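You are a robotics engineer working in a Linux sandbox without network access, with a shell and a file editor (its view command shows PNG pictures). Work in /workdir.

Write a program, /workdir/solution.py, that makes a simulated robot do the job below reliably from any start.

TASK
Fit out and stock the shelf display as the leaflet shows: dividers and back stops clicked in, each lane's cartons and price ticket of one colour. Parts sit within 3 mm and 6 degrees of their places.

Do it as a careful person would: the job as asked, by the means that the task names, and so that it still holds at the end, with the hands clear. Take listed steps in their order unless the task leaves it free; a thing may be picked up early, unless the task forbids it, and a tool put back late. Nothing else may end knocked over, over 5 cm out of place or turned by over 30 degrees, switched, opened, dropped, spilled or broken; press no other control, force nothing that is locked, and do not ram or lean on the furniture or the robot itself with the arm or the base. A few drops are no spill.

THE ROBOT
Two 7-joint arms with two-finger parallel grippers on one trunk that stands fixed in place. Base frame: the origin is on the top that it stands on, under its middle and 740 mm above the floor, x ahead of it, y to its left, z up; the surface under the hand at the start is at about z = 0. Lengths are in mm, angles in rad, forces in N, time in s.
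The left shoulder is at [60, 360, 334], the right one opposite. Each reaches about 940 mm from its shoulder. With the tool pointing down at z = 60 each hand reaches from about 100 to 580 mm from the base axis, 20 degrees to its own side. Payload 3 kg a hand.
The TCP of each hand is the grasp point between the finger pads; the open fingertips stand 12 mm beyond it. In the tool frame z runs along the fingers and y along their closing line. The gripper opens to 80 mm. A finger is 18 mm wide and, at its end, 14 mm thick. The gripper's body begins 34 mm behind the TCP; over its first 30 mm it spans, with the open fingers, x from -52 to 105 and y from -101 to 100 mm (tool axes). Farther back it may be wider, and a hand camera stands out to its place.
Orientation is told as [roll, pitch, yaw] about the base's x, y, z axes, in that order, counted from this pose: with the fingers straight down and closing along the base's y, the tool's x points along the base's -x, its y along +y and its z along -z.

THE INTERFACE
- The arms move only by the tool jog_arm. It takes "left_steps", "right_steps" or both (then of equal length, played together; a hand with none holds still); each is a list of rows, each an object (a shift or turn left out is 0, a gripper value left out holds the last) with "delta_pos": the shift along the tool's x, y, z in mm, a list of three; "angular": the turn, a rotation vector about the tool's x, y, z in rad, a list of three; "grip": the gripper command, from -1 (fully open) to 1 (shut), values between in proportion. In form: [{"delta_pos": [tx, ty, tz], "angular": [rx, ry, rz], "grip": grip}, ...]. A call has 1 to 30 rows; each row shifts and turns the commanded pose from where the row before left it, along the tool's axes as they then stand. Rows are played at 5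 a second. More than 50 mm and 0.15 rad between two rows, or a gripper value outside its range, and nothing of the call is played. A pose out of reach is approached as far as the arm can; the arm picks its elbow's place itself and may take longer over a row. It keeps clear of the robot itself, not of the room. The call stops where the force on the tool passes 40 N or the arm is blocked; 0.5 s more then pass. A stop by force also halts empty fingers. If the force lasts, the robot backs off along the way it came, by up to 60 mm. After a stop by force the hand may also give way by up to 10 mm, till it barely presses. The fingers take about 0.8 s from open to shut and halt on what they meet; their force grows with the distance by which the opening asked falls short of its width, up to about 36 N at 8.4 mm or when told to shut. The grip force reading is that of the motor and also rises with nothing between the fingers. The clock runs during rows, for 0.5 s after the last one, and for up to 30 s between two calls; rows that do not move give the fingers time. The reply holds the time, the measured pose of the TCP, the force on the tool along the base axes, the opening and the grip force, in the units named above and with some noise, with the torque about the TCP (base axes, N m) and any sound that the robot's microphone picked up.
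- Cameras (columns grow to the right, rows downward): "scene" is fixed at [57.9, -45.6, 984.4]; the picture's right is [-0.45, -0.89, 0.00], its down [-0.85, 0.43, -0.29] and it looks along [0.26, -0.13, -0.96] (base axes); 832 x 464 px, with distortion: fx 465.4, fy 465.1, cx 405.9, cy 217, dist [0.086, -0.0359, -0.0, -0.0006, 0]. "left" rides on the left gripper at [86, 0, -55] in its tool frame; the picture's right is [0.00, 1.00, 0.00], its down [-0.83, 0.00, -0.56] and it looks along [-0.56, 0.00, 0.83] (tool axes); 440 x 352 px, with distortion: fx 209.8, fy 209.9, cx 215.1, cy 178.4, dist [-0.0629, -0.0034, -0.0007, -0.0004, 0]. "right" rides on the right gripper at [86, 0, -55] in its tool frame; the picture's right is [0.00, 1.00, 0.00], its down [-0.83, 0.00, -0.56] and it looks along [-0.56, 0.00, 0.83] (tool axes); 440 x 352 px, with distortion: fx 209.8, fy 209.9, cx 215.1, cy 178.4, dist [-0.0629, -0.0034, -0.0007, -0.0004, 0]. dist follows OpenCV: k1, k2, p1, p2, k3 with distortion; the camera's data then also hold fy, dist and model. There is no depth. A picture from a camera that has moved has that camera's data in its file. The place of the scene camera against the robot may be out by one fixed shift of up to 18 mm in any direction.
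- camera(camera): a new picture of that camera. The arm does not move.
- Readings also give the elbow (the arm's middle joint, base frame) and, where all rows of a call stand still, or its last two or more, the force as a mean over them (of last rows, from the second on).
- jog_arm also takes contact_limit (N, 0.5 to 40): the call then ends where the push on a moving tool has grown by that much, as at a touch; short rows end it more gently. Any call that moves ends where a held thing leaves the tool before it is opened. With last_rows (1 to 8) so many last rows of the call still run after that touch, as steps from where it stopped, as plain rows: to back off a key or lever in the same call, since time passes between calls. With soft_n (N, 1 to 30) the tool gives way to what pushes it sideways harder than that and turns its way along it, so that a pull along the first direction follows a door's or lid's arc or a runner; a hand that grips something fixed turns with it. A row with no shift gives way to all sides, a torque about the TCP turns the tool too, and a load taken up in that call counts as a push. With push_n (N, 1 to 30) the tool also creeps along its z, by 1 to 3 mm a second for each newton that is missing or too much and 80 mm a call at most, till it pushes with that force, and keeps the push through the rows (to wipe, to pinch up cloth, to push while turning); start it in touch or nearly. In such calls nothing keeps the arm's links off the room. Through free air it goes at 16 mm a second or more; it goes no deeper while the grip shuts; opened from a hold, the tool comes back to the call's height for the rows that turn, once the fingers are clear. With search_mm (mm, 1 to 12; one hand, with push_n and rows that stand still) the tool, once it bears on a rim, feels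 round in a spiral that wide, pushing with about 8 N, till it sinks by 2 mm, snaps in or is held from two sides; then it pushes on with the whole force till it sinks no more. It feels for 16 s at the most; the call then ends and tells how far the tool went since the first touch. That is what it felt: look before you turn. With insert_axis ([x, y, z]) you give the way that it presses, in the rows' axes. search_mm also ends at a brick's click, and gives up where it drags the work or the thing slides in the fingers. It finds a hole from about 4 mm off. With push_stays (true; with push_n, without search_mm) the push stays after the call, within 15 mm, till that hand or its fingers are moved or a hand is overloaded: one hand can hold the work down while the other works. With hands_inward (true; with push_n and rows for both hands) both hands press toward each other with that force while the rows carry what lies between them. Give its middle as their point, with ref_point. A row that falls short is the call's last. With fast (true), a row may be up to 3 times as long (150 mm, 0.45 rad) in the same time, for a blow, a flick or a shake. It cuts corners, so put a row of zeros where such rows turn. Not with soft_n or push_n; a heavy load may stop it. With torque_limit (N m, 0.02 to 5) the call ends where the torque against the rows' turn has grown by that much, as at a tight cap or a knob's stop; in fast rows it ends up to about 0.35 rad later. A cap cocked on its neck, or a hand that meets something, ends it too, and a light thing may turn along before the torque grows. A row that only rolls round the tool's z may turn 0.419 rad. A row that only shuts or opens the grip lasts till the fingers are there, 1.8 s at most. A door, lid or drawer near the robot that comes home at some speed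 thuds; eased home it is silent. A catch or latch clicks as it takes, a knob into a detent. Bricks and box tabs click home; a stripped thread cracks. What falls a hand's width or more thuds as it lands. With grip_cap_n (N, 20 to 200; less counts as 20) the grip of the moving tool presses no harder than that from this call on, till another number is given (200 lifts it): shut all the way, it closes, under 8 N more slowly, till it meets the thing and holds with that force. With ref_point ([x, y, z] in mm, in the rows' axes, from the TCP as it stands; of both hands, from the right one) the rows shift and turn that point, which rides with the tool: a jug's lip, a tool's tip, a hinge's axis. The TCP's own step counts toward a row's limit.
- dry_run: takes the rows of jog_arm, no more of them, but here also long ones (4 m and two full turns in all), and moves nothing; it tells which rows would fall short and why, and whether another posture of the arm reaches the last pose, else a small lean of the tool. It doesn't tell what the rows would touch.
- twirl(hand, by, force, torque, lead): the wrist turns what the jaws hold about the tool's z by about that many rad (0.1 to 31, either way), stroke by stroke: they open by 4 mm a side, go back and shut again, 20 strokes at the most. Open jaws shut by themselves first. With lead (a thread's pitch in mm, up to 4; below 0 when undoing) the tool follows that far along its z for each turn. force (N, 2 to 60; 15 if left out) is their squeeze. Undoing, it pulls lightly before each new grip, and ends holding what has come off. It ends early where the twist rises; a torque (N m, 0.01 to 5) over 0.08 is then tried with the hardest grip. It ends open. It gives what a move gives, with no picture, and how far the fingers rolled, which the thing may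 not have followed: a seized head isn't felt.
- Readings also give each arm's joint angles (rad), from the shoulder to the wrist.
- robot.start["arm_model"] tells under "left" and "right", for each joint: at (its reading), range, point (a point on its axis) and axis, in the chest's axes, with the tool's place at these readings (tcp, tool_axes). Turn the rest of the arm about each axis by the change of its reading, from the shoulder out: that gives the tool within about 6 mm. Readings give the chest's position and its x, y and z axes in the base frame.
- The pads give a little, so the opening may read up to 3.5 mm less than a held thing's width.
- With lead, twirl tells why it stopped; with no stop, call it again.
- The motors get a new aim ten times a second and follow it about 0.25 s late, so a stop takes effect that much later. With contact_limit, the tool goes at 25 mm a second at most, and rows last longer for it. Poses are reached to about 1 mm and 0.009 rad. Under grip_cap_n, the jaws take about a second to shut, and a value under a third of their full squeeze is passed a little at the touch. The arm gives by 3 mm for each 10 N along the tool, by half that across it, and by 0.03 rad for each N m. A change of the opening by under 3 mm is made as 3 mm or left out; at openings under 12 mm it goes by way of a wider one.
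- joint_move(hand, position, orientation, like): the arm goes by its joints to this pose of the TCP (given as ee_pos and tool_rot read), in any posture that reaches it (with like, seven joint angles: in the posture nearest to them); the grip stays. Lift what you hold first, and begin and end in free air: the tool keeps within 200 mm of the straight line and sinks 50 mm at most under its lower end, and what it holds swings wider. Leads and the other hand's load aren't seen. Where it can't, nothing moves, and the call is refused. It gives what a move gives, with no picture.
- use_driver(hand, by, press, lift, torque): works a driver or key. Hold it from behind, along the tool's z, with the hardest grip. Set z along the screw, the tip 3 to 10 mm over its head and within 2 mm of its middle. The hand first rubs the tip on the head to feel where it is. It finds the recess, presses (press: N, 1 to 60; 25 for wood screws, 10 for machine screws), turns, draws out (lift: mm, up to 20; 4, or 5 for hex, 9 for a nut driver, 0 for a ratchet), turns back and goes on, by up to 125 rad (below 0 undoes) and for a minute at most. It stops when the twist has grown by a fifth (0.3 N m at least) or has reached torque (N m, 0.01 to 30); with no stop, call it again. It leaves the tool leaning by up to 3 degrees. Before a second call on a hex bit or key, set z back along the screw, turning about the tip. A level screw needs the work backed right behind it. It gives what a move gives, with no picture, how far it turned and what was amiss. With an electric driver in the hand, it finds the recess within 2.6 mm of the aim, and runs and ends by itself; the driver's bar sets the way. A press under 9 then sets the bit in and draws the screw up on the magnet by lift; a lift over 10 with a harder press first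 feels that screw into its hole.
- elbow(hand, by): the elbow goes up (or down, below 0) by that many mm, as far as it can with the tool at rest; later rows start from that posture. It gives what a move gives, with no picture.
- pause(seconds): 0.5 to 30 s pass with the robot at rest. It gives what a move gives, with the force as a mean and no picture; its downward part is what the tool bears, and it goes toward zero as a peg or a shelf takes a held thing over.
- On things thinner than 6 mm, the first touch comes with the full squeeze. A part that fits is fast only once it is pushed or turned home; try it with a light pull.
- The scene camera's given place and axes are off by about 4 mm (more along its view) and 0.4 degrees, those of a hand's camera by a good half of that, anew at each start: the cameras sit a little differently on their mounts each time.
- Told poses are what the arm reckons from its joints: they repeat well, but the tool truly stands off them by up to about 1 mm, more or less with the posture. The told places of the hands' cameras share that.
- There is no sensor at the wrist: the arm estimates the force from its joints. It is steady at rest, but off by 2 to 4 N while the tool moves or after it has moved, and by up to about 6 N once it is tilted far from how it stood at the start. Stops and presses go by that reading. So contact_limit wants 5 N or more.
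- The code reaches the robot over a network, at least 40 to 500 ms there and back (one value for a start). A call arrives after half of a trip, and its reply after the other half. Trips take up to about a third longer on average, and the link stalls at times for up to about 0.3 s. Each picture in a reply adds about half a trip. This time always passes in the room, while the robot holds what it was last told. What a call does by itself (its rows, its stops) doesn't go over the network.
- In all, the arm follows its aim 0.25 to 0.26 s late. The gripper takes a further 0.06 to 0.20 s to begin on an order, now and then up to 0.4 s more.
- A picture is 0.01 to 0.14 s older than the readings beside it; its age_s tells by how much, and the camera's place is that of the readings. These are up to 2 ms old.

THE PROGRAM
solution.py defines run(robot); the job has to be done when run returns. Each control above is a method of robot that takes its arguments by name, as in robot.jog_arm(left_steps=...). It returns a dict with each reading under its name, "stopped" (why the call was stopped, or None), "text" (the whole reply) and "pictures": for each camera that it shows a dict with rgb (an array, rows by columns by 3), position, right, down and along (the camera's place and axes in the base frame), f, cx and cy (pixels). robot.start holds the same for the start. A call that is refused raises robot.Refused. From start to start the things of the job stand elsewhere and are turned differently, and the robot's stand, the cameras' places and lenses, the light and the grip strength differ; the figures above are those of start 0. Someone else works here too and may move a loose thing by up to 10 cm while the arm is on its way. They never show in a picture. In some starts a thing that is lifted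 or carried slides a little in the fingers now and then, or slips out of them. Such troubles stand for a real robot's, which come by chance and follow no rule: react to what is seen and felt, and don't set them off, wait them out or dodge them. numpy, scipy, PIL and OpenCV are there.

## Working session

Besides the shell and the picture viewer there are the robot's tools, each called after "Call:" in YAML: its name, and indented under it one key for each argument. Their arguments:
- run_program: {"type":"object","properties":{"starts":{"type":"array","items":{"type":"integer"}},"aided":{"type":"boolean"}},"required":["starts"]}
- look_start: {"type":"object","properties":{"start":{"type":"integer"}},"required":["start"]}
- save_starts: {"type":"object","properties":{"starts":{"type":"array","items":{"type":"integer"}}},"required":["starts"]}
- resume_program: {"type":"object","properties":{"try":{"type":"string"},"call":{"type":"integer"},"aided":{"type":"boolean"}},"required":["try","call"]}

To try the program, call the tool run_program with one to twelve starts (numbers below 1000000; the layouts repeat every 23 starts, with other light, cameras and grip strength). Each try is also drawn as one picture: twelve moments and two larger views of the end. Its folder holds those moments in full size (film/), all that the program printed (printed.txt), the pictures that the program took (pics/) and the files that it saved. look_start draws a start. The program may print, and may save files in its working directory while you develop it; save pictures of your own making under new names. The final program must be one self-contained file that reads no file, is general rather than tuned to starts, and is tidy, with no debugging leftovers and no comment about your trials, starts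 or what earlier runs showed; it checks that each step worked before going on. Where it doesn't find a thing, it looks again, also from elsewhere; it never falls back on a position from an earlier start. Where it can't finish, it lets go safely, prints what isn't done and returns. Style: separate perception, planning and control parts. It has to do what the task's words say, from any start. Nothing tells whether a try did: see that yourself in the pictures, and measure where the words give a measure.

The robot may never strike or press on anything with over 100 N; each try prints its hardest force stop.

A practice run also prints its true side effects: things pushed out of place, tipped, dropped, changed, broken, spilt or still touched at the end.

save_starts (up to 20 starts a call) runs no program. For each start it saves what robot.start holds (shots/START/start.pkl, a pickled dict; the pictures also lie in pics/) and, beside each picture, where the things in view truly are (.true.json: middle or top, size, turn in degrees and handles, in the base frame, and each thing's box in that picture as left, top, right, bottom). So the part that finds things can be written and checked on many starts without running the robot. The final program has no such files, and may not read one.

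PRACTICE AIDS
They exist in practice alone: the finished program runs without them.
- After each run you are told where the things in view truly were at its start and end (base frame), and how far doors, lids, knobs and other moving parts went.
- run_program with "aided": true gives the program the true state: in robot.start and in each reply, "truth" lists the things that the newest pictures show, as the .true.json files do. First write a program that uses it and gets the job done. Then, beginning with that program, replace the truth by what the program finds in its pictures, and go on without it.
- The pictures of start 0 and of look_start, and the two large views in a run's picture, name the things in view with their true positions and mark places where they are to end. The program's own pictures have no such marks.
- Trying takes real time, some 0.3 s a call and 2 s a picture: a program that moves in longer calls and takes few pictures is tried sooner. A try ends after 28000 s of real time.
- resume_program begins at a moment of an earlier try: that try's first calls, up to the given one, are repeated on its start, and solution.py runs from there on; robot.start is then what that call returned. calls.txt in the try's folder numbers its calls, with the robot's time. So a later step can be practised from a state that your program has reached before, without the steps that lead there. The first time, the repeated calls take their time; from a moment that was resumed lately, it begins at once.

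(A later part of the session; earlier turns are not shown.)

```bash
cd /workdir; dev/tx.sh 38 24 845 900 | cut -c1-220 | head -70; cat dev/tx.sh; cat src/b_robot.py | head -150
```

```text
 845 1592.0 PRINT refused 845 joint_move it found no way there; nothing moved [-0.1 -0.5 0.5 2.5 1.6 0 -1.8]
 850 1599.9 held [-1.3 -0.3 5.6 0.1 1.6 0.] [0.44, 0.66, 0.66, 0.41] | true [-0.4 -3.7 4.2] dyaw -0 tilt 4/2
 850 1599.9 base [0.7 -1.9 0.2 0 0 0.3] m0.63 n1110
 850 1599.9 SETBACK the orange ticket needs another way down
 850 1599.9 RELEAVE [352 -63.8 7 -1.5 0.] right c1.0 w48 o51.2 tip[-0 4 28.] lean12 n2 h140 q[0.6 -0.1 0.3 2.5 -0.1 0.9 -0.6]
 852 1602.3 held [0 -0.2 -0 0.1 0.1 0.] [0.67, 0.67, 0.45, 0.37] | true [-0.6 -3 3.9] dyaw -0 tilt 3/0
 852 1602.3 base [0.1 0.5 0.1 0 0 -0.] m0.58 n1087
 854 1610.3 held [-1.2 -0.2 -1.4 0 -0 0.] [0.49, 0.47, 0.39, 0.39] | true [-1.4 -4.6 3.3] dyaw -0 tilt 3/0
 854 1610.3 base [0 0 0 0 0 0.] m0.44 n30
 857 1613.5 ins [0.5 -0.1 8.8] [2.8 0 -1.6] 
 858 1615.1 ins [0.4 0.6 4.1] [0.9 0.4 -0.5] row 5 (right hand): touch 
 859 1622.0 ins [2.5 -4.1 -3.3] [-0.2 1.4 0.7] {'push_n': 8, 'search_mm': 3} row 10 (right hand): it sank and bears again, or is held from two sides; the commanded pose i
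 860 1623.0 ins [0.9 -2 -3.3] [0.9 -1.3 2.4] 
 864 1626.5 review orange ticket* [351.9 -64.2] [0 0.4 0.3 -11.7 0.1 -0.1] m0.43 n44 t1.0 v1 | true [-1.1 -11.2 0.] dyaw -0 tilt 1/12
 864 1626.5 SETBACK the orange ticket is not seen to stand as it was put
 866 1631.6 LOOK AGAIN [352 -64 22.] []
 875 1646.0 UPDATE 3 [352 -64 22.]
 875 1646.0 base [-0.2 -0.2 0.9 0 0 -0.1] m0.59 n3461
 875 1646.0 rack [0.3 -0.5 0.7 0 0 0.1] m0.70 n375
 875 1646.0 tray [0 0 0 0 0 0.] m0.70 n375
 875 1646.0 review back stop* [282.9 -184.2] [-0.2 -0.5 0 0 0 1.6] m0.47 n225 t0.8 v3 
 875 1646.0 review back stop* [348.9 -186.] [-0.5 -0.3 0 0 0 -0.1] m0.44 n241 t0.8 v3 
 875 1646.0 review orange carton* [350.9 -112.5] [-0.6 1.7 0 0 0 -0.2] m0.57 n368 t0.8 v3 | true [0.7 -1.2 0.] dyaw -0 tilt 0/0
 875 1646.0 review blue ticket* [418.2 -65.9] [0 -0.2 0 0 0 -0.7] m0.49 n221 t1.0 v3 | true [0.7 -0.9 0.] dyaw 0 tilt 0/0
 875 1646.0 review green ticket* [286.3 -62.2] [0 -0.6 0 0 0 -0.] m0.45 n199 t0.6 v3 | true [-0.3 -0.2 0.] dyaw -0 tilt 0/0
 875 1646.0 review orange ticket* [352.3 -64.1] [-0.7 -4.1 1.3 4.3 0.1 -0.1] m0.67 n238 t-0.3 v3 | true [-0.5 -2.8 -1.3] dyaw -0 tilt 1/4
 875 1646.0 CHANGED orange ticket [351.5 -68.1 8.3 -1.7 4.3] unseated | true [-0.5 -2.8 -1.3] dyaw -0 tilt 1/4
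 875 1646.0 SEARCH []
 884 1679.7 UPDATE 3 [351 -69 23.]
 884 1679.7 base [-0.1 0.3 0.6 0 0 0.2] m0.60 n2551
 884 1679.7 rack [0.1 0 0.7 0 0 -0.] m0.74 n230
 884 1679.7 tray [0 0 0 0 0 0.] m0.74 n230
 884 1679.7 review back stop* [283.1 -184.8] [-0.3 0.4 0 0 0 0.1] m0.48 n114 t0.2 v3 
 884 1679.7 review back stop* [349.1 -186.4] [-0 -0.1 0 0 0 0.3] m0.49 n194 t0.9 v3 
 884 1679.7 review orange carton* [350.8 -112.9] [-0.3 1.9 0 0 0 0.1] m0.52 n394 t0.8 v3 | true [0.4 -1 0.] dyaw -1 tilt 0/0
 884 1679.7 LOOK AGAIN [350 -152 0.] []
 891 1706.0 UPDATE 3 [350 -152 0.]
 891 1706.0 base [0.1 -0.1 0.8 0 0 -0.2] m0.57 n4058
 891 1706.0 rack [0.1 0 0.7 0 0 0.] m0.70 n242
 891 1706.0 tray [0 0 0 0 0 0.] m0.70 n242
 891 1706.0 review back stop* [414.8 -188.1] [-0 -0.1 0 0 0 -0.2] m0.40 n367 t0.9 v3 
 891 1706.0 review back stop* [282.9 -184.4] [-0.3 -0.4 0 0 0 -0.3] m0.40 n319 t0.9 v3 
 891 1706.0 review back stop* [348.8 -186.2] [0.3 -0.4 0 0 0 0.8] m0.42 n297 t0.9 v3 
 891 1706.0 review orange carton* [350.9 -112.8] [-0.4 1.5 0 0 0 0.4] m0.57 n319 t0.8 v3 | true [0.5 -0.8 0.] dyaw -1 tilt 0/0
 891 1706.0 CARRY header [443.8 101.2 8 -93.1 0.] -> [347.4 -238.2 7 178.4 0.] seat cost 0.8
 take left c0.4 w4 o18.0 tip[0 0 106.] lean0 n2 h140 q[0.7 -0.2 -0.1 2.4 -0 0.9 -1.]
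 leave left c0.3 w4 o18.0 tip[0 0 106.] lean0 n2 h140 q[0.7 0.4 0.5 1.6 -0.2 1.1 -1.9]
 897 1729.1 locate5 header [443.8 101.2] [1.1 0.8 0 0 0 0.] m0.92 n82 t1.0 v1 | true [0.5 -0.1 0.5] dyaw 0 tilt 0/0
 897 1729.1 locate5 header [443.8 101.2] [1.1 0.8 0 0 0 0.] m0.92 n82 t1.0 v1 | true [0.5 -0.1 0.5] dyaw 0 tilt 0/0
 899 1735.4 locate3 header [444.5 100.1] [0.1 0.2 0 0 0 0.] m0.87 n81 t1.0 v1 | true [0.3 0 0.5] dyaw 0 tilt 0/0
 899 1735.4 locate3 header [444.5 100.1] [0.1 0.2 0 0 0 0.] m0.89 n163 t1.0 v2 | true [0.4 0 0.5] dyaw 0 tilt 0/0
#!/bin/bash
# tx.sh RUN START FROM TO [grep -v pattern]
awk -v a=$3 -v b=$4 '{ if ($1+0>0) n=$1+0; if (n>=a && n<=b) print }' /workdir/runs/$(printf %03d $1)_start$2/trace.txt | grep -v "${5:-zzzz}" | sed -E 's/ +/ /g; s/\[ /[/g; s/ \]/]/g; s/\. / /g; s/array//g' | cut -c1-${W:-170}


# =============================================================================
# THE ROBOT'S BODY: kinematics and shape
# =============================================================================

HANDS = ("left", "right")
SHOULDER = {"left": np.array([60.0, 360.0, 334.0]), "right": np.array([60.0, -360.0, 334.0])}
JOINT_SIGN = {"left": np.array([-1.0, 1, -1, 1, -1, 1, -1]), "right": np.ones(7)}
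MIRROR = {"left": np.array([1.0, -1, 1]), "right": np.ones(3)}
JOINT_LOW = np.array([-2.862, -1.728, -2.862, 0.105, -2.862, -0.576, -3.648])
JOINT_HIGH = np.array([2.862, 1.728, 2.862, 3.037, 2.862, 2.7, 2.077])
UPPER_ARM = np.array([82.5, 0.0, 316.0])
FOREARM = np.array([-82.5, 0.0, 384.0])
WRIST_TO_TCP = np.array([-88.0, 0.0, 207.0])
FULL_OPENING = 80.0
FINGER_REACH = 12.0

# Spheres (x, y, z, radius) that wrap the right arm's links, in the frames of link_frames().
LINK_SPHERES = [
    [(0, 0, -300, 76), (0, 0, -240, 66), (-70, 30, -290, 72), (-70, -30, -290, 72)],
    [(0, -74, 0, 58), (0, -30, -10, 60), (0, -30, -65, 58), (0, -8, -120, 58), (0, 0, -170, 58)],
    [(0, 74, 0, 58), (0, 30, 10, 60), (0, 30, 65, 58), (0, 8, 120, 58), (0, 0, 170, 58)],
    [(0, 0, 216, 58), (20, 10, 260, 58), (82, 60, 316, 54), (70, 20, 305, 56)],
    [(0, -20, 0, 56), (0, -60, 0, 54), (-45, -25, 35, 58), (-82, 0, 75, 58), (-82, 0, 120, 58)],
    [(0, 0, -220, 58), (0, 45, -180, 52), (0, 78, -135, 42), (0, 88, -95, 42), (0, 85, -50, 45), (0, 78, 0, 54)],
    [(0, 0, 0, 56), (-45, 0, 0, 54), (-88, 0, -42, 52), (-88, 0, 0, 50), (-88, 0, 40, 50)],
    [(0, 0, -130, 50), (0, 68, -125, 36), (0, -68, -125, 36)]
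    + [(0, y, z, 38) for y in (-72, -24, 24, 72) for z in (-90, -60)]
    + [(55, 0, -95, 25), (86, 0, -62, 26), (0, 40, -12, 26), (0, -40, -12, 26)],
]
SPHERE_LINK = np.concatenate([[link] * len(spheres) for link, spheres in enumerate(LINK_SPHERES)])
SPHERES = np.concatenate(LINK_SPHERES).astype(float)
HAND_LINK = 7
TRUNK = (Boxes.spanning((-70, 77, -30, 30, 0, 106), (-45, 45, -45, 45, 0, 118))
         + Boxes.spanning((-30, 30, -25, 25, 0, 1200)).at(pose((0, 0, 100), rot_y(-0.22))))

# The robot keeps its hands off its trunk, and out of a drum round each arm's foot.
FOOT_ROOM = TRUNK + Boxes.joined(
    Boxes.spanning((-103, 103, -20, 20, 0, 150)).at(flat_pose(*SHOULDER[hand][:2], k * np.pi / 8))
    for hand in HANDS for k in range(8))

PALM = Boxes.spanning((-23, 23, -103, 103, -50, -34), (-31, 31, -103, 103, -112, -50), (-53, -30, -19, 19, -81, -43),
                      (74, 108, -14, 14, -81, -48), (28, 80, -8, 8, -100, -68), (-48, 48, -92, 92, -160, -112))


# A finger's lengths from its tip on: half its width, its near and far side from the pad's face, and its span along z.
FINGER = ((9, 0, 14.5, (9, 12)), (9, 0, 15.8, (4.5, 9)), (9, 0, 17.5, (-3, 4.5)), (9.5, 6, 19.3, (-9, -3)),
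          (10, 10, 24, (-16, -9)), (11, 4, 28, (-34, -16)))
PAD_POINTS = grid_of(np.arange(-8.5, 9), [0.0], np.arange(-2.5, 12))  # one to a square mm


def finger_boxes(opening):
    inner = opening / 2
    return Boxes.spanning(*[(-half, half, side * (inner + near), side * (inner + far), *span) for side in (-1, 1)
                            for half, near, far, span in FINGER])


def hand_boxes(opening):
    return PALM + finger_boxes(opening)


def link_frames(hand, joints):
    """(origin, axes) of the foot and the seven links, for one posture or an array of them."""
    q = np.asarray(joints, float) * JOINT_SIGN[hand]
    shoulder = np.broadcast_to(SHOULDER[hand], q.shape[:-1] + (3,))
    r1 = rot_z(q[..., 0])
    r2 = r1 @ rot_y(q[..., 1])
    r3 = r2 @ rot_z(q[..., 2])
    r4 = r3 @ rot_y(q[..., 3])
    r5 = r4 @ rot_z(q[..., 4])
    r6 = r5 @ rot_y(q[..., 5])
    elbow = shoulder + r3 @ UPPER_ARM
    wrist = elbow + r4 @ FOREARM
    return [(shoulder, rot_z(0 * q[..., 0])), (shoulder, r1), (shoulder, r2), (shoulder, r3), (elbow, r4),
            (wrist, r5), (wrist, r6), (wrist + r6 @ WRIST_TO_TCP, r6 @ rot_z(q[..., 6]))]


def tool_pose(hand, joints):
    return pose(*link_frames(hand, joints)[HAND_LINK])


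def sphere_places(hand, joints, load=None):
    """Middles of the arm's spheres, followed by those of the load (given in the tool's frame)."""
    frames = link_frames(hand, joints)
    local = [SPHERES[SPHERE_LINK == link, :3] * MIRROR[hand] for link in range(len(frames))]
    if load is not None:
        local[HAND_LINK] = np.vstack([local[HAND_LINK], load[:, :3]])
    return np.concatenate([origin[..., None, :] + points @ np.swapaxes(axes, -1, -2)
                           for (origin, axes), points in zip(frames, local)], -2)


def postures(hand, tool, count=72, margin=0.06):
    """All postures that reach the tool pose, sampled along the last joint."""
    sign = JOINT_SIGN[hand]
    q7 = np.linspace(JOINT_LOW[6] + margin + 1e-6, JOINT_HIGH[6] - margin - 1e-6, count) * sign[6]
    r6 = tool[:3, :3] @ rot_z(-q7)
    wrist = tool[:3, 3] - SHOULDER[hand] - r6 @ WRIST_TO_TCP
    upper, fore = np.linalg.norm(UPPER_ARM), np.linalg.norm(FOREARM)
    cosine = ((wrist ** 2).sum(1) - upper ** 2 - fore ** 2) / (2 * upper * fore)
    q4 = np.arccos(np.clip(cosine, -1, 1)) + np.arcsin(UPPER_ARM[0] / upper) - np.arcsin(FOREARM[0] / fore)
    from_forearm = -(FOREARM + rot_y(-q4) @ UPPER_ARM)
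    from_wrist = -np.einsum("nji,nj->ni", r6, wrist)
    ratio = from_forearm[:, 2] / np.hypot(from_wrist[:, 0], from_wrist[:, 2])
    possible = (cosine < 0.985) & (np.abs(ratio) < 1)
    found = []
    for wrist_side in (1, -1):
        q6 = wrap(wrist_side * np.arccos(np.clip(ratio, -1, 1)) - np.arctan2(from_wrist[:, 0], from_wrist[:, 2]))
        turned = np.einsum("nij,nj->ni", rot_y(q6), from_wrist)
        q5 = wrap(np.arctan2(from_forearm[:, 1], from_forearm[:, 0]) - np.arctan2(turned[:, 1], turned[:, 0]))
        r3 = r6 @ rot_y(-q6) @ rot_z(-q5) @ rot_y(-q4)
        for side in (1, -1):
            q1 = np.arctan2(side * r3[:, 1, 2], side * r3[:, 0, 2])
            q2 = side * np.arccos(np.clip(r3[:, 2, 2], -1, 1))
            q3 = np.arctan2(side * r3[:, 2, 1], -side * r3[:, 2, 0])
            q = np.stack([q1, q2, q3, q4, q5, q6, q7], 1) * sign
            found.append(q[possible & (limit_margin(q) >= margin)])
    return np.vstack(found)


def limit_margin(joints):
    return np.minimum(joints - JOINT_LOW, JOINT_HIGH - joints).min(-1)


def jacobian(hand, frames):
    """Tool shift (in units of 300 mm) and turn for each joint's turn: shape (..., 6, 7)."""
    levers = np.stack([frames[HAND_LINK][0] - origin for origin, _ in frames[1:]], -1) / 300.0
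    axes = np.stack([axes[..., :, 1 if k % 2 else 2] for k, (_, axes) in enumerate(frames[1:])], -1) * JOINT_SIGN[hand]
    return np.concatenate([np.cross(axes, levers, axis=-2), axes], -2)


def follow(hand, joints, tool, rounds=6):
    """The postures that reach a nearby tool pose with the least change, and whether they do."""
    joints = np.array(joints, float)
    for _ in range(rounds + 1):
        frames = link_frames(hand, joints)
        place, axes = frames[HAND_LINK]
        error = np.concatenate([(tool[:3, 3] - place) / 300.0, axial(tool[:3, :3] @ np.swapaxes(axes, -1, -2))], -1)
        if np.abs(error).max() < 1e-3:
            break
        jac = jacobian(hand, frames)
        square = jac @ np.swapaxes(jac, -1, -2) + 1e-4 * np.eye(6)
        joints += np.clip((np.swapaxes(jac, -1, -2) @ np.linalg.solve(square, error[..., None]))[..., 0], -0.4, 0.4)
    return joints, np.abs(error).max(-1) < 3e-3
```

```bash
cd /workdir; cat src/h_rig.py src/i_arms.py
```

```text
# =============================================================================
# CONTROL: the robot's calls
# =============================================================================

class Setback(Exception):
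    """A step did not work out; the job goes on from what it knows, after a new look at `point` if that is given."""

    def __init__(self, what, point=None):
        super().__init__(what)
        self.point = point


class Rig:
    """The robot's controls in terms of poses, with its latest readings."""

    def __init__(self, robot):
        self.robot, self.reply = robot, robot.start
        self.aim = {hand: self.tool(hand) for hand in HANDS}
        self.told_mount = {hand: inverse(self.tool(hand)) @ View(robot.start["pictures"][hand]).camera
                           for hand in HANDS}
        self.mount = dict(self.told_mount)
        self.snaps = 0
        self.is_cramped = False  # whether the last jog ended at the limits of the arm itself

    def _call(self, control, **arguments):
        reply = getattr(self.robot, control)(**arguments)
        self.snaps += sum(line.startswith("heard") and "snap" in line for line in reply.get("text", "").splitlines())
        return reply

    def joints(self, hand):
        return np.array(self.reply[hand + "_joint angles"], float)

    def tool(self, hand):
        turn = Rotation.from_euler("xyz", self.reply[hand + "_tool_rot"]).as_matrix() @ TOOL_DOWN
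        return pose(self.reply[hand + "_ee_pos"], turn)

    def opening(self, hand):
        return float(self.reply[hand + "_finger_gap"])

    def force(self, hand):
        return np.array(self.reply[hand + "_force"], float)

    def view(self, hand, picture):
        view = View(picture, hand, self.opening(hand), {side: self.joints(side) for side in HANDS})
        view.tool = view.camera @ inverse(self.told_mount[hand])
        view.mount_at(self.mount[hand])
        return view

    def look(self, hand):
        return self.view(hand, self._call("camera", camera=hand)["pictures"][hand])

    def hop(self, hand, joints):
        """A short move by the joints; tells whether the robot took it on."""
        tool = tool_pose(hand, joints)
        angles = Rotation.from_matrix(tool[:3, :3] @ TOOL_DOWN).as_euler("xyz")
        try:
            self.reply = self._call("joint_move", hand=hand, position=tool[:3, 3].tolist(),
                                    orientation=angles.tolist(), like=joints.tolist())
        except self.robot.Refused:
            return False
        self.aim[hand] = self.tool(hand) if self.reply["stopped"] else tool
        if self.reply["stopped"]:
            raise Setback(f"the {hand} arm was {self.reply['stopped']}", self.aim[hand][:3, 3])
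        return True

    def jog(self, hand, *tools, step=10.0, rest=0, **limits):
        """Moves the tool along straight lines by `step` mm a row, and tells whether it got there."""
        chain = spaced([self.aim[hand], *tools], step)
        chain += chain[-1:] * rest
        for first in range(0, len(chain) - 1, 30):
            some = chain[first:first + 31]
            self.reply = self._call("jog_arm", **{hand + "_steps": rows_along(some)}, **limits)
            here, stopped = self.tool(hand), self.reply["stopped"] or ""
            lag = 0 if stopped or "push_n" in limits else apart(here, some[-1])[0]
            self.is_cramped = ("robot's body" in stopped or lag > 8 and "contact_limit" in limits
                               or lag > 2 and any("out of reach" in key for key in self.reply))
            if "row's line" in stopped:
                self.aim[hand] = min(spaced(some, 0.2), key=lambda tool: apart(tool, here)[0])
            else:
                self.aim[hand] = here if stopped or self.is_cramped or "push_n" in limits else some[-1]
            if stopped or self.is_cramped:
                return False
        return True

    def press(self, hand, force, *tools, **feeling):
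        """Pushes straight down, on the spot or along a way; tells whether feeling round has found a hole."""
        down = (-self.aim[hand][2, :3]).tolist()
        self.jog(hand, *tools, step=3, rest=0 if tools else 10, push_n=force, insert_axis=down, **feeling)
        return "held from two sides" in (self.reply["stopped"] or "")

    def corrected(self, hand, tool):
        """What to aim at to reach a tool pose, given by how much the arm now lags behind its aim."""
        aim, here = self.aim[hand], self.tool(hand)
        return pose(tool[:3, 3] + aim[:3, 3] - here[:3, 3], aim[:3, :3] @ here[:3, :3].T @ tool[:3, :3])

    def set_fingers(self, hand, opening, **limits):
        command = float(np.clip(1 - 2 * opening / FULL_OPENING, -1, 1))
        self.reply = self._call("jog_arm", **{hand + "_steps": [{"grip": command}]}, **limits)


def rows_along(tools):
    changes = [inverse(a) @ b for a, b in zip(tools, tools[1:])]
    return [{"delta_pos": change[:3, 3].tolist(), "angular": rotvec_of(change[:3, :3]).tolist()} for change in changes]


# =============================================================================
# CONTROL: moving through free space and looking round
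# =============================================================================

SURVEY_HEIGHT = 410.0
LONGEST_HOP = 520.0


class NoWay(Setback):
    pass


class Arms:
    """Moves one arm at a time round what is known of the workplace."""

    def __init__(self, rig, place):
        self.rig, self.place = rig, place
        self.hold = self.felt_at = None
        self.rng = np.random.default_rng(0)

    def load(self):
        """The boxes of the part that a hand holds."""
        return self.hold.boxes().at(self.rig.tool(self.hold.hand)) if self.hold else Boxes()

    def is_gripping(self, hand, grasp):
        return max(grasp.width - 4.0, 1.0) < self.rig.opening(hand) < grasp.span + 2.5

    def take_hold(self, hold):
        self.hold, self.felt_at = hold, self.rig.tool(hold.hand) @ hold.pose

    def check_hold(self):
        """Notes where the held part has got to, or that it has slipped out."""
        hold = self.hold
        if hold and not self.is_gripping(hold.hand, hold.grasp):
            self.drop_hold("slipped out of the fingers")
        if hold:
            self.take_hold(hold)

    def drop_hold(self, why):
        """The held part counts as lost, halfway along its way since it was last felt."""
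        hold, self.hold = self.hold, None
        hold.part.pose = between(self.felt_at, self.rig.tool(hold.hand) @ hold.pose, 0.5)
        self.place.lose(hold.part)
        raise Setback(f"the {hold.part.name} {why}", hold.part.middle())

    def look(self, hand):
        """A picture in which a held part is blanked out."""
        return self.rig.look(hand).without(self.load().grown(1.0))

    def space(self, hand, height=TALLEST_PART, other=None):
        """The room for an arm that is to stay above a height."""
        obstacles, load = self.place.room(height) + self.place.things(fine=False), None
        if self.hold and self.hold.hand == hand:
            load = spheres_round(self.hold.boxes())
        elif other is None:
            obstacles += self.load()
        return Space(hand, obstacles, self.rig.joints(other_hand(hand)) if other is None else other, load)

    def go(self, hand, joints):
        """Goes to a posture, keeping above the parts as far as the way's two ends allow."""
        space, ends = self.space(hand), np.array([self.rig.joints(hand), joints])
        lowest = (sphere_places(hand, ends, space.load)[..., 2] - space.radius)[:, space.link >= 2].min()
        way = self.space(hand, np.clip(lowest - 15, 0, TALLEST_PART)).way(*ends, self.rng)
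        if way is None:
            raise NoWay(f"the {hand} arm finds no free way")
        for goal in way:
            start = self.rig.joints(hand)
            count = int(np.ceil(np.linalg.norm((goal - start) * JOINT_SWEEP) / LONGEST_HOP))
            for k in range(count):
                self._hop(hand, start + (goal - start) * (k + 1) / count)
                self.check_hold()

    def _hop(self, hand, joints, halvings=2):
        """One move by the joints; if that is refused, shorter ones, and in the end rows of the tool."""
        start = self.rig.joints(hand)
        if self.rig.hop(hand, joints):
            return
        if halvings:
            self._hop(hand, (start + joints) / 2, halvings - 1)
            self._hop(hand, joints, halvings - 1)
            return
        self.rig.jog(hand, *[tool_pose(hand, q) for q in np.linspace(start, joints, 5)[1:]], step=15)
        if np.linalg.norm((self.rig.joints(hand) - joints) * JOINT_SWEEP) > 150:
            raise NoWay(f"the {hand} arm does not reach a posture")

    def rise(self, hand, height):
        """Draws the hand straight up, as far as that is within easy reach."""
        tool, joints = self.rig.aim[hand], self.rig.joints(hand)
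        for _ in range(int(np.ceil((height - tool[2, 3]) / 20))):
            joints, reached = follow(hand, joints, shifted(tool, 20 * Z))
            if not reached or limit_margin(joints) < 0.03:
                break
            tool = shifted(tool, 20 * Z)
        if tool is not self.rig.aim[hand]:
            self.rig.jog(hand, tool, step=20)

    def park(self, hand):
        if np.abs(self.rig.joints(hand) - PARKED).max() > 0.15:
            self.rise(hand, TALLEST_PART + 50)
            self.go(hand, PARKED)

    def look_from(self, hands, cameras):
        """A picture from the first of the camera poses that one of the hands can take, or None."""
        spaces = [self.space(hand, other=PARKED) for hand in hands]
        for camera, space in itertools.product(cameras, spaces):
            hand = space.hand
            joints, cost = space.rated_postures([camera @ inverse(self.rig.mount[hand])], margin=15)
            if len(joints) and cost[0] < 4:
                with contextlib.suppress(NoWay):
                    self.park(other_hand(hand))
                    self.rise(hand, TALLEST_PART + 50)
                    effort = np.linalg.norm((joints - self.rig.joints(hand)) * JOINT_SWEEP, axis=1) / 1000
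                    self.go(hand, joints[np.argmin(cost + effort)])
                    if self.rig.opening(hand) < 60 and not (self.hold and self.hold.hand == hand):
                        self.rig.set_fingers(hand, FULL_OPENING)
                    return self.look(hand)
        return None

    def look_round(self, point, distance, headings):
        """Pictures of a spot on the bench from several sides."""
        hands, point = nearest_hands(point[1]), np.array([*point[:2], 30.0])
        views = [self.look_from(hands, cameras_round(point, distance, heading)) for heading in headings]
        return [view for view in views if view]

    def sweep(self, columns):
        """Pictures of the bench from high up: along each column from the near side and from the far side."""
        views = []
        for hand in HANDS:
            mine = [y for y in columns if nearest_hands(y)[0] == hand]
            for x, y, heading in [(250, y, 0.0) for y in mine] + [(540, y, np.pi) for y in mine[::-1]]:
                cameras = [camera_pose((x + shift, y, SURVEY_HEIGHT), heading + turn, 0.35)
                           for shift in (0, 50, -50) for turn in (0, 0.4, -0.4)]
                views.append(self.look_from([hand], cameras))
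        return [view for view in views if view]


def nearest_hands(y):
    return HANDS if y > -60 else HANDS[::-1]
```

```bash
cd /workdir; dev/tx.sh 38 24 828 850 | cut -c1-200; cat > /tmp/a.py <<'E'
exec(open('dev/load.py').read())
R=Run((38,24)); print(R.calls(835,885))
ims=[]
for c in R.calls(848,884):
    v=R.view(c)
    pt=(352,-68,25) if c>856 else v.tool[:3,3]+v.tool[:3,2]*15
    ims.append(cropat(v,pt,r=70,sc=2.5,text=c))
save(ims,4)
E
python3 /tmp/a.py
```

```text
 834 1568.1 locate5 orange ticket [165.8 -501.4] [0 0 0 0 0 0.] m0.00 n0 t0.0 v1 | true [-0.8 -0.6 0.] dyaw -1 tilt 0/0
 834 1568.1 locate5 orange ticket [165.8 -501.4] [0 0 0 0 0 0.] m0.00 n0 t0.0 v1 | true [-0.8 -0.6 0.] dyaw -1 tilt 0/0
 837 1577.8 locate3 orange ticket [165.8 -501.4] [0.6 -0 0 0 0 -0.] m0.58 n72 t1.0 v1 | true [-0.7 0 0.] dyaw -1 tilt 0/0
 837 1577.8 locate3 orange ticket [165.8 -501.4] [0.6 -0 0 0 0 -0.] m0.58 n72 t1.0 v2 | true [-0.7 0 0.] dyaw -1 tilt 0/0
 841 1582.7 shut 47.4 19.7 [2 3 -0.1] 
 845 1592.0 PRINT refused 845 joint_move it found no way there; nothing moved [-0.1 -0.5 0.5 2.5 1.6 0 -1.8]
 850 1599.9 held [-1.3 -0.3 5.6 0.1 1.6 0.] [0.44, 0.66, 0.66, 0.41] | true [-0.4 -3.7 4.2] dyaw -0 tilt 4/2
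 850 1599.9 base [0.7 -1.9 0.2 0 0 0.3] m0.63 n1110
 850 1599.9 SETBACK the orange ticket needs another way down
 850 1599.9 RELEAVE [352 -63.8 7 -1.5 0.] right c1.0 w48 o51.2 tip[-0 4 28.] lean12 n2 h140 q[0.6 -0.1 0.3 2.5 -0.1 0.9 -0.6]
[837, 850, 852, 854, 864, 869, 871, 875, 877, 880, 884]
```

View /tmp/v.png

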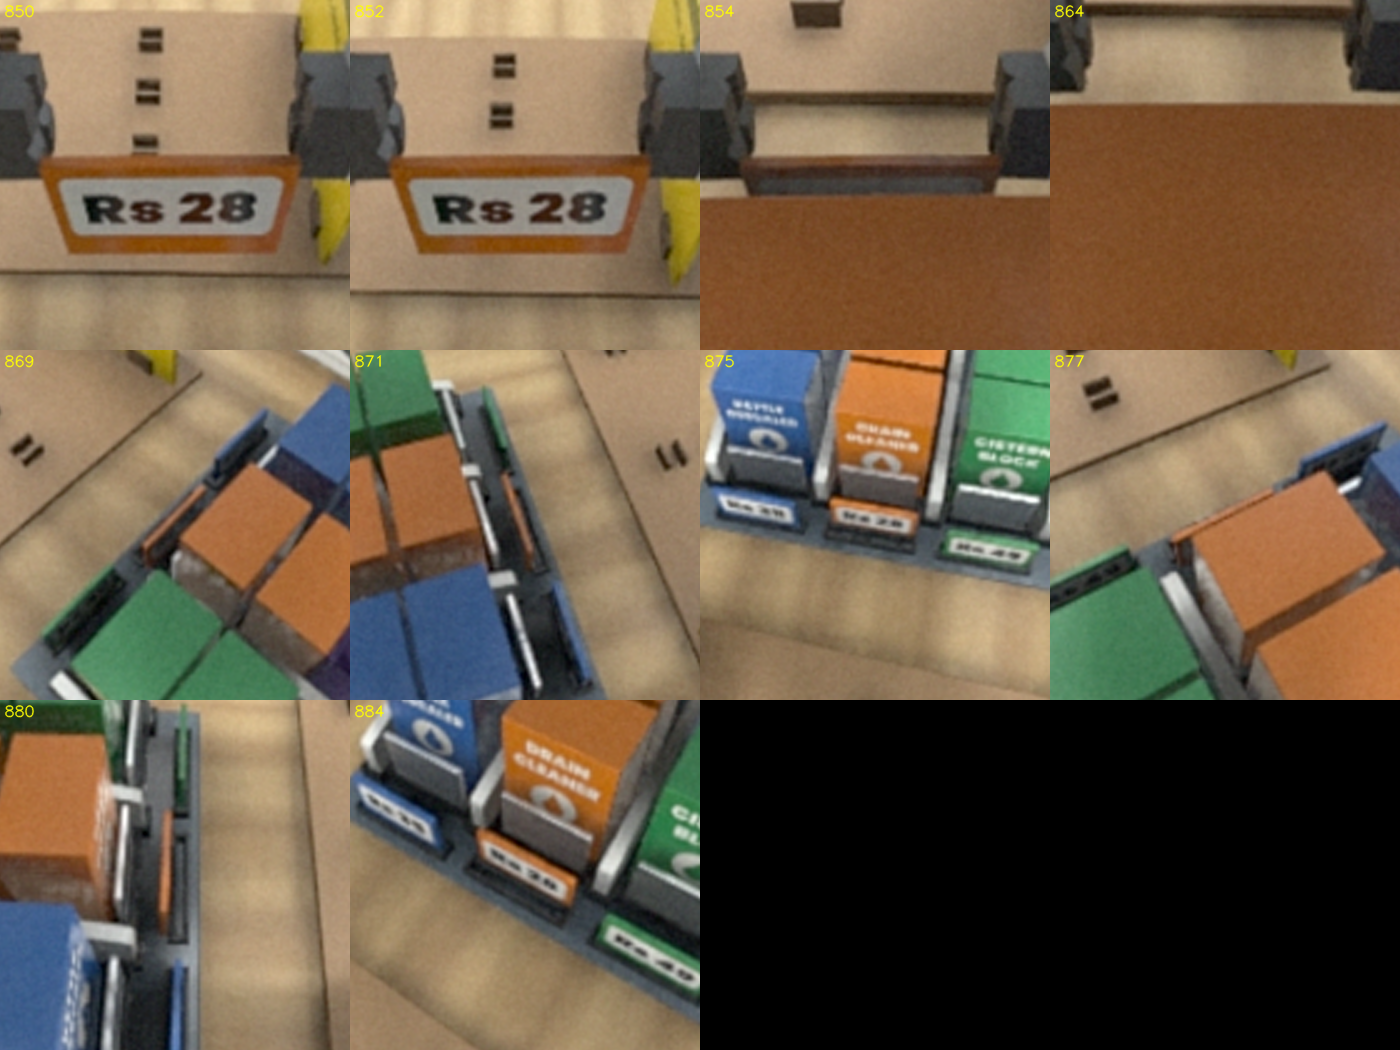

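```bash
cd /workdir; cat src/c_edges.py
```

```text
# =============================================================================
# PERCEPTION: pictures, and fitting edge models to them
# =============================================================================

# Cues say how the inside of an edge differs from its outside, as weights on log R, G, B; the fourth number says
# how much an edge counts that differs in some other way.
CUE = {"dark": (-0.33, -0.34, -0.33, 0), "light": (0.33, 0.34, 0.33, 0), "grey": (-1.0, 0.0, 1.0, 0),
       "white": (-0.3, 0.3, 0.9, 0), "shaded": (-0.3, 0.3, 0.9, 0.8), "purple": (0.5, -1.5, 1.0, 0),
       "blue": (-1.0, 0.0, 1.0, 0), "green": (-1.0, 1.4, -0.4, 0), "orange": (1.5, -1.0, -0.5, 0),
       "yellow": (0.2, 0.8, -1.0, 0)}
PROFILE_STEP = 0.5
PALM_SLOPE = 0.71  # in a hand's picture the palm begins this many focal lengths below the centre


class Edges:
    """Points on a model's edges, with the normals of the two faces that meet there.

    An edge is looked for where it is the model's outline; a crease also where it borders a face that looks up."""

    FIELDS = ("point", "along", "first", "second", "cue", "crease")

    def __init__(self, point, along, first, second, cue, crease):
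        self.point, self.along, self.first, self.second = point, along, first, second
        self.cue, self.crease = cue, crease

    @staticmethod
    def line(a, b, first, second, cue, step=2.5, crease=False, inset=1.0):
        a, b = np.array(a, float), np.array(b, float)
        length = np.linalg.norm(b - a)
        count = max(1, int(round(length / step)))
        share = (inset + (np.arange(count) + 0.5) / count * (length - 2 * inset)) / length
        same = [np.tile(np.asarray(v, float), (count, 1)) for v in (unit(b - a), unit(first), unit(second), CUE[cue])]
        return Edges(a + share[:, None] * (b - a), *same, np.full(count, crease))

    @staticmethod
    def prism(profile, half_width, cue, step=2.5):
        """A counter-clockwise (y, z) profile drawn out along x."""
        profile = np.array(profile, float)
        sides = np.roll(profile, -1, 0) - profile
        normals = unit(np.stack([0 * sides[:, 0], sides[:, 1], -sides[:, 0]], 1))
        lines = []
        for k, (corner, side, normal) in enumerate(zip(profile, sides, normals)):
            found = [([x, *corner], [x, *(corner + side)], normal, x * X) for x in (-half_width, half_width)]
            if normals[k - 1] @ normal < 0.9 and np.cross(normals[k - 1], normal)[0] > 0:
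                found.append(([-half_width, *corner], [half_width, *corner], normal, normals[k - 1]))
            lines += [Edges.line(*entry, cue, step, crease=True) for entry in found]
        return Edges.joined(lines)

    @staticmethod
    def joined(sets):
        sets = list(sets)
        return Edges(*(np.concatenate([getattr(s, key) for s in sets]) for key in Edges.FIELDS))

    def __len__(self):
        return len(self.point)

    def __add__(self, other):
        return Edges.joined([self, other])

    def __getitem__(self, which):
        return Edges(*(getattr(self, key)[which] for key in Edges.FIELDS))

    def at(self, where):
        turn = where[:3, :3].T
        return Edges(apply(where, self.point), self.along @ turn, self.first @ turn, self.second @ turn,
                     self.cue, self.crease)


def ramp(value, low, high):
    return np.clip((value - low) / (high - low), 0, 1)


# How well a pixel fits each colour: u = log(R/G), v = log(B/G), light is measured against the bench's.
WOOD = np.array([0.19, -0.30])
COLOURS = {
    "wood": lambda u, v, light: ramp(np.hypot(u - WOOD[0], v - WOOD[1]), 0.2, 0.12),
    "blue": lambda u, v, light: ramp(v + 0.3 * u, 0.08, 0.22) * ramp(u + 0.25 * v, 0.14, 0.04),
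    "purple": lambda u, v, light: ramp(v + u, 0.25, 0.45) * ramp(u, -0.02, 0.08) * ramp(v, 0.05, 0.2),
    "green": lambda u, v, light: ramp(u, 0.1, -0.12) * ramp(v, -0.1, -0.22) * ramp(v + u, -0.85, -0.7) ** (u > -0.2),
    "yellow": lambda u, v, light: ramp(v, -0.65, -0.95) * ramp(u, -0.2, -0.05) * ramp(u, 0.36, 0.26),
    "orange": lambda u, v, light: ramp(u, 0.28, 0.39) * ramp(v, -0.28, -0.4),
    "grey": lambda u, v, light: ramp(np.hypot(u + 0.06, v - 0.06), 0.3, 0.2),
    "white": lambda u, v, light: ramp(np.hypot(u, v), 0.22, 0.12) * ramp(light, 0.6, 0.95),
}


class View:
    """A hand camera's picture, with the camera's pose and how the robot stood."""

    def __init__(self, picture, hand=None, opening=FULL_OPENING, joints=None):
        self.rgb = np.ascontiguousarray(picture["rgb"])
        self.smooth = cv2.GaussianBlur(self.rgb.astype(np.float32), (0, 0), 0.6)
        left, _, right = np.linalg.svd(np.array([picture["right"], picture["down"], picture["along"]], float).T)
        self.camera = pose(picture["position"], left @ right)
        self.focal = np.array([picture["f"], picture.get("fy", picture["f"])], float)
        self.centre = np.array([picture["cx"], picture["cy"]], float)
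        self.lens = np.array(picture.get("dist", np.zeros(5)), float)
        self.hand, self.opening, self.joints, self.tool = hand, opening, joints, None
        self.depth = np.full(self.rgb.shape[:2], np.inf, np.float32)
        self._tints, self._shares, self._votes = None, {}, {}

    @property
    def eye(self):
        return self.camera[:3, 3]

    def pixels(self, points):
        """Where points appear; those behind the camera or far outside its field land outside the picture."""
        local = (np.asarray(points, float) - self.eye) @ self.camera[:3, :3]
        flat = local[..., :2] / np.maximum(local[..., 2:], 1.0)
        x, y = flat[..., 0], flat[..., 1]
        r2 = np.minimum(x * x + y * y, 2.2)
        k1, k2, p1, p2, k3 = self.lens
        tangential = np.stack([2 * p1 * x * y + p2 * (r2 + 2 * x * x), p1 * (r2 + 2 * y * y) + 2 * p2 * x * y], -1)
        radial = 1 + k1 * r2 + k2 * r2 ** 2 + k3 * r2 ** 3
        return (flat * radial[..., None] + tangential * (r2 < 2.2)[..., None]) * self.focal + self.centre

    def at_height(self, pixels, z):
        """The points at height z that the pixels show."""
        pixels = np.asarray(pixels, float)
        flat = cv2.undistortPointsIter(((pixels - self.centre) / self.focal).reshape(-1, 1, 2), np.eye(3), self.lens,
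                                       None, None, (cv2.TERM_CRITERIA_COUNT, 20, 0)).reshape(pixels.shape)
        rays = np.concatenate([flat, np.ones(flat.shape[:-1] + (1,))], -1) @ self.camera[:3, :3].T
        return self.eye + rays * (z - self.eye[2]) / np.minimum(rays[..., 2:], -1e-3)

    def paint(self, image, outline, value=1.0, origin=(0, 0)):
        """Fills the convex hull of some points in an image whose first pixel is the picture's `origin`."""
        corners = np.clip(self.pixels(outline) - origin, -3000, 3000)
        hull = cv2.convexHull(np.round(corners * 8).astype(np.int32))
        cv2.fillConvexPoly(image, hull, float(value), cv2.LINE_8, 3)

    def mount_at(self, mount):
        """Sets the camera on its tool, and notes how far it sees before the robot is in its way."""
        self.camera = self.tool @ mount
        shapes = list(finger_boxes(self.opening).grown(0.7).at(self.tool).corners())
        circle = rot_z(np.arange(12) * np.pi / 6)[:, :, 0]
        for hand in HANDS:
            beyond = SPHERE_LINK < (HAND_LINK - 1 if hand == self.hand else HAND_LINK + 1)
            for middle, radius in zip(sphere_places(hand, self.joints[hand])[beyond], SPHERES[beyond, 3]):
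                across = np.linalg.svd((middle - self.eye)[None])[2][[1, 2, 0]]
                shapes.append(middle + 1.1 * radius * circle @ across)
        self.depth[:] = np.inf
        for distance, shape in sorted(((np.linalg.norm(s.mean(0) - self.eye), s) for s in shapes), key=lambda e: -e[0]):
            if ((shape - self.eye) @ self.camera[:3, 2]).min() > 5:
                self.paint(self.depth, shape, distance)
        self.depth[int(self.centre[1] + PALM_SLOPE * self.focal[1]):] = 0

    def without(self, boxes):
        """The same view with these boxes blanked out."""
        blanked = copy.copy(self)
        blanked.depth = self.depth.copy()
        for outline in boxes.corners():
            if ((outline - self.eye) @ self.camera[:3, 2]).min() > 5:
                self.paint(blanked.depth, outline, 0.0)
        return blanked

    def shows(self, points, others=None, border=3):
        """Which points lie in the picture, hidden neither by the robot nor by the other boxes."""
        pixels = self.pixels(points)
        seen = ((pixels > border) & (pixels < np.array(self.rgb.shape[1::-1]) - 1 - border)).all(-1)
        seen &= (points - self.eye) @ self.camera[:3, 2] > 15
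        column, row = np.round(pixels[seen]).astype(int).T
        seen[seen] = np.linalg.norm(points[seen] - self.eye, axis=-1) < self.depth[row, column]
        if others is not None:
            seen[seen] = ~others.blocks(self.eye, points[seen])
        return seen

    def share(self, colour):
        """For each pixel how well it fits a colour, once the picture is balanced on the bench's wood."""
        if self._tints is None:
            log = np.log(self.smooth + 6)
            tint, light = log[..., ::2] - log[..., 1:2], self.smooth[..., 1]
            some, wood = tint[::3, ::3], WOOD
            for _ in range(3):
                near = np.linalg.norm(some - wood, axis=-1) < 0.15
                wood = (some[near].sum(0) + 300 * WOOD) / (near.sum() + 300)
            tint = tint + (WOOD - wood).astype(np.float32)
            self._tints = tint[..., 0], tint[..., 1], light / np.median(np.append(light[::3, ::3][near], 90))
        if colour not in self._shares:
            self._shares[colour] = COLOURS[colour](*self._tints).astype(np.float32)
        return self._shares[colour]

    def votes(self, colour):
        """For each pixel: 1 for the colour and for print within it, -1 for the bench, little for the rest."""
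        if colour not in self._votes:
            share, wood = cv2.morphologyEx(self.share(colour), cv2.MORPH_CLOSE, np.ones((5, 5))), self.share("wood")
            outlines, _ = cv2.findContours((share > 0.5).astype(np.uint8), cv2.RETR_EXTERNAL, cv2.CHAIN_APPROX_SIMPLE)
            share = np.maximum(share, cv2.drawContours(np.zeros_like(share), outlines, -1, 1.0, -1) * (1 - wood))
            self._votes[colour] = share - (1 - share) * (0.25 + 0.75 * wood)
        return self._votes[colour] * np.isinf(self.depth)

    def share_at(self, colour, points):
        return sampled(self.share(colour), self.pixels(points))


def sampled(image, pixels, how=cv2.INTER_LINEAR):
    grid = np.asarray(pixels, np.float32).reshape(-1, pixels.shape[-2], 2)
    found = cv2.remap(image, grid[..., 0], grid[..., 1], how, borderMode=cv2.BORDER_REPLICATE)
    return found.reshape(pixels.shape[:-1] + image.shape[2:])


class Traces:
    """How strongly a picture shows an edge across each visible point of a model, at each offset in pixels."""

    def __init__(self, view, edges, others=None, reach=6.0):
        to_eye = unit(view.eye - edges.point)
        facing = np.stack([(edges.first * to_eye).sum(1), (edges.second * to_eye).sum(1)], 1)
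        outline = (facing.max(1) > 0.03) & (facing.min(1) < 0)
        upward = np.stack([edges.first[:, 2], edges.second[:, 2]], 1)
        crease = edges.crease & (facing.min(1) >= 0) & (upward.max(1) > 0.45)
        self.index = np.nonzero(outline | crease)[0]
        self.index = self.index[view.shows(edges.point[self.index], others)]
        edges, crease = edges[self.index], crease[self.index]
        first_shown = np.where(crease, upward[self.index].argmax(1), facing[self.index].argmax(1))[:, None] == 0
        self.view, self.point = view, edges.point
        self.offsets = np.arange(-reach, reach + 1e-6, PROFILE_STEP)
        self.pixel = view.pixels(edges.point)
        along = unit(view.pixels(edges.point + 0.3 * edges.along) - self.pixel)
        self.across = along[:, ::-1] * [1, -1]
        if not len(edges):
            self.strength = self.slope = np.zeros((0, len(self.offsets)))
            return
        shown = np.where(first_shown, edges.first, edges.second)
        other = np.where(first_shown, edges.second, edges.first)
        inward = unit(shown * (shown * other).sum(1, keepdims=True) - other)
        side = ((view.pixels(edges.point + 0.3 * inward) - self.pixel) * self.across).sum(1)
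        self.across *= np.where(side > 0, -1.0, 1.0)[:, None]

        wide = np.arange(-reach - 1.5, reach + 1.5 + 1e-6, PROFILE_STEP)
        line = self.pixel[:, None] + wide[None, :, None] * self.across[:, None]
        profile = sum(sampled(view.smooth, line + k * along[:, None], cv2.INTER_CUBIC) for k in (-1.2, 0, 1.2)) / 3
        self.slope = np.linalg.norm(profile[:, 4:-2] - profile[:, 2:-4], axis=-1)
        contrast = self.slope / (np.linalg.norm(profile[:, 3:-3], axis=-1) + 40)
        log = np.log(np.maximum(profile, 0) + 12)
        agrees = ((log[:, :-6] - log[:, 6:]) * edges.cue[:, None, :3]).sum(-1)
        same_hue = crease & (np.abs(edges.cue[:, :3].sum(1)) < 0.1)
        gate = np.clip(agrees / 0.14, np.maximum(0.5 * same_hue, edges.cue[:, 3])[:, None], 1)
        self.strength = gate * contrast ** 2 / (contrast ** 2 + 0.05 ** 2)

    def __len__(self):
        return len(self.index)

    def nearest(self, spread):
        """Offset and strength of the best edge near each point."""
        slope, rows = self.slope, np.arange(len(self))
        peak = np.zeros(slope.shape, bool)
        peak[:, 1:-1] = (slope[:, 1:-1] >= slope[:, :-2]) & (slope[:, 1:-1] > slope[:, 2:])
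        merit = peak * self.strength * np.sqrt(slope) * np.exp(-0.5 * (self.offsets / spread) ** 2)
        k = np.clip(merit.argmax(1), 1, slope.shape[1] - 2)
        low, middle, high = slope[rows, k - 1], slope[rows, k], slope[rows, k + 1]
        nudge = np.clip(0.5 * (low - high) / np.minimum(low - 2 * middle + high, -1e-6), -0.5, 0.5)
        return self.offsets[k] + nudge * PROFILE_STEP, self.strength[rows, k] * peak[rows, k]

    def merit(self, offsets):
        """The summed strength for each row of offsets."""
        blurred = cv2.GaussianBlur(self.strength, (7, 1), 1.5) if len(self) else self.strength
        column = np.clip(np.round((offsets - self.offsets[0]) / PROFILE_STEP).astype(int) + 1, 0, len(self.offsets) + 1)
        return np.pad(blurred, ((0, 0), (1, 1)))[np.arange(len(self)), column].sum(-1)

    def matched(self, tolerance=1.0):
        offset, strength = self.nearest(tolerance)
        return strength * np.exp(-0.5 * (offset / tolerance) ** 2)

    def sensitivity(self, pivot):
        """Pixels across the edge for each mm of shift and each rad of turn about the pivot: shape (points, 6)."""
        shift = np.stack([((self.view.pixels(self.point + 0.1 * axis) - self.pixel) * self.across).sum(1) / 0.1
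                          for axis in np.eye(3)], 1)
        return np.hstack([shift, np.cross(self.point - pivot, shift)])


def robust_weights(offset, strength, spread):
    return strength / (1 + (offset / (0.6 * spread)) ** 2) ** 2


def moved(where, change, pivot=None):
    """The pose after a shift and a turn (six numbers, base axes) about a pivot."""
    pivot = where[:3, 3] if pivot is None else pivot
    return pose(pivot + change[:3]) @ pose(turn=rot_of(change[3:])) @ pose(-pivot) @ where


FLAT_MOVES = np.eye(6)[[0, 1, 5]]
LEVEL_MOVES = np.eye(6)[[0, 1, 5, 2]]
ALL_MOVES = np.eye(6)[[0, 1, 5, 2, 3, 4]]


@dataclass
class Fit:
    """A fitted pose, the share of the model's edges that the pictures bear out, and how many were in view."""
    pose: np.ndarray
    match: float
    seen: int


def fit(edges, body, guess, views, doubt, moves=FLAT_MOVES, others=Boxes(), pivot=None):
    """Moves a model till its edges lie on the pictures'; `doubt` is how far the guess may be off along each move."""
    doubt, amount = np.array(doubt, float), np.zeros(len(moves))
    pivot = apply(guess, edges.point.mean(0)) if pivot is None else pivot
    views = [view for view in views if view.shows(apply(guess, edges.point[::7])).any()]

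    def traced(reach):
        where = moved(guess, amount @ moves, pivot)
        placed, blocking = edges.at(where), others + body.at(where)
        for view in views:
            traces = Traces(view, placed, blocking, reach(view))
            yield traces, traces.sensitivity(pivot + (amount @ moves)[:3]) @ moves.T

    if not views:
        return Fit(guess, 0.0, 0)
    found = list(traced(lambda view: np.ceil(3 + 1.5 * doubt[0] * view.focal[0] / np.linalg.norm(pivot - view.eye))))
    slopes = np.vstack([slope for _, slope in found] + [np.zeros(len(moves))])
    steps = np.clip(np.ceil(doubt * np.percentile(np.abs(slopes), 80, axis=0) / 1.5), 1, 9).astype(int)
    trials = grid_of(*[np.linspace(-1, 1, 2 * n + 1) if k < 3 else [0.0] for k, n in enumerate(steps)])
    merit = sum(traces.merit((trials * doubt) @ slope.T) for traces, slope in found)
    amount = trials[(merit * (1 - 0.06 * (trials ** 2).sum(1))).argmax()] * doubt
    for spread in (2.5, 1.8, 1.2, 1.0):
        square, pull = np.diag(4 / doubt ** 2), -4 * amount / doubt ** 2
        for traces, slope in traced(lambda view: 5):
            offset, strength = traces.nearest(spread)
            weight = robust_weights(offset, strength, spread)
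            square, pull = square + slope.T @ (slope * weight[:, None]), pull + slope.T @ (weight * offset)
        amount += np.linalg.solve(square, pull)
    matched = np.concatenate([traces.matched() for traces, _ in traced(lambda view: 3)])
    return Fit(moved(guess, amount @ moves, pivot), matched.sum() / max(len(matched), 10), len(matched))
```

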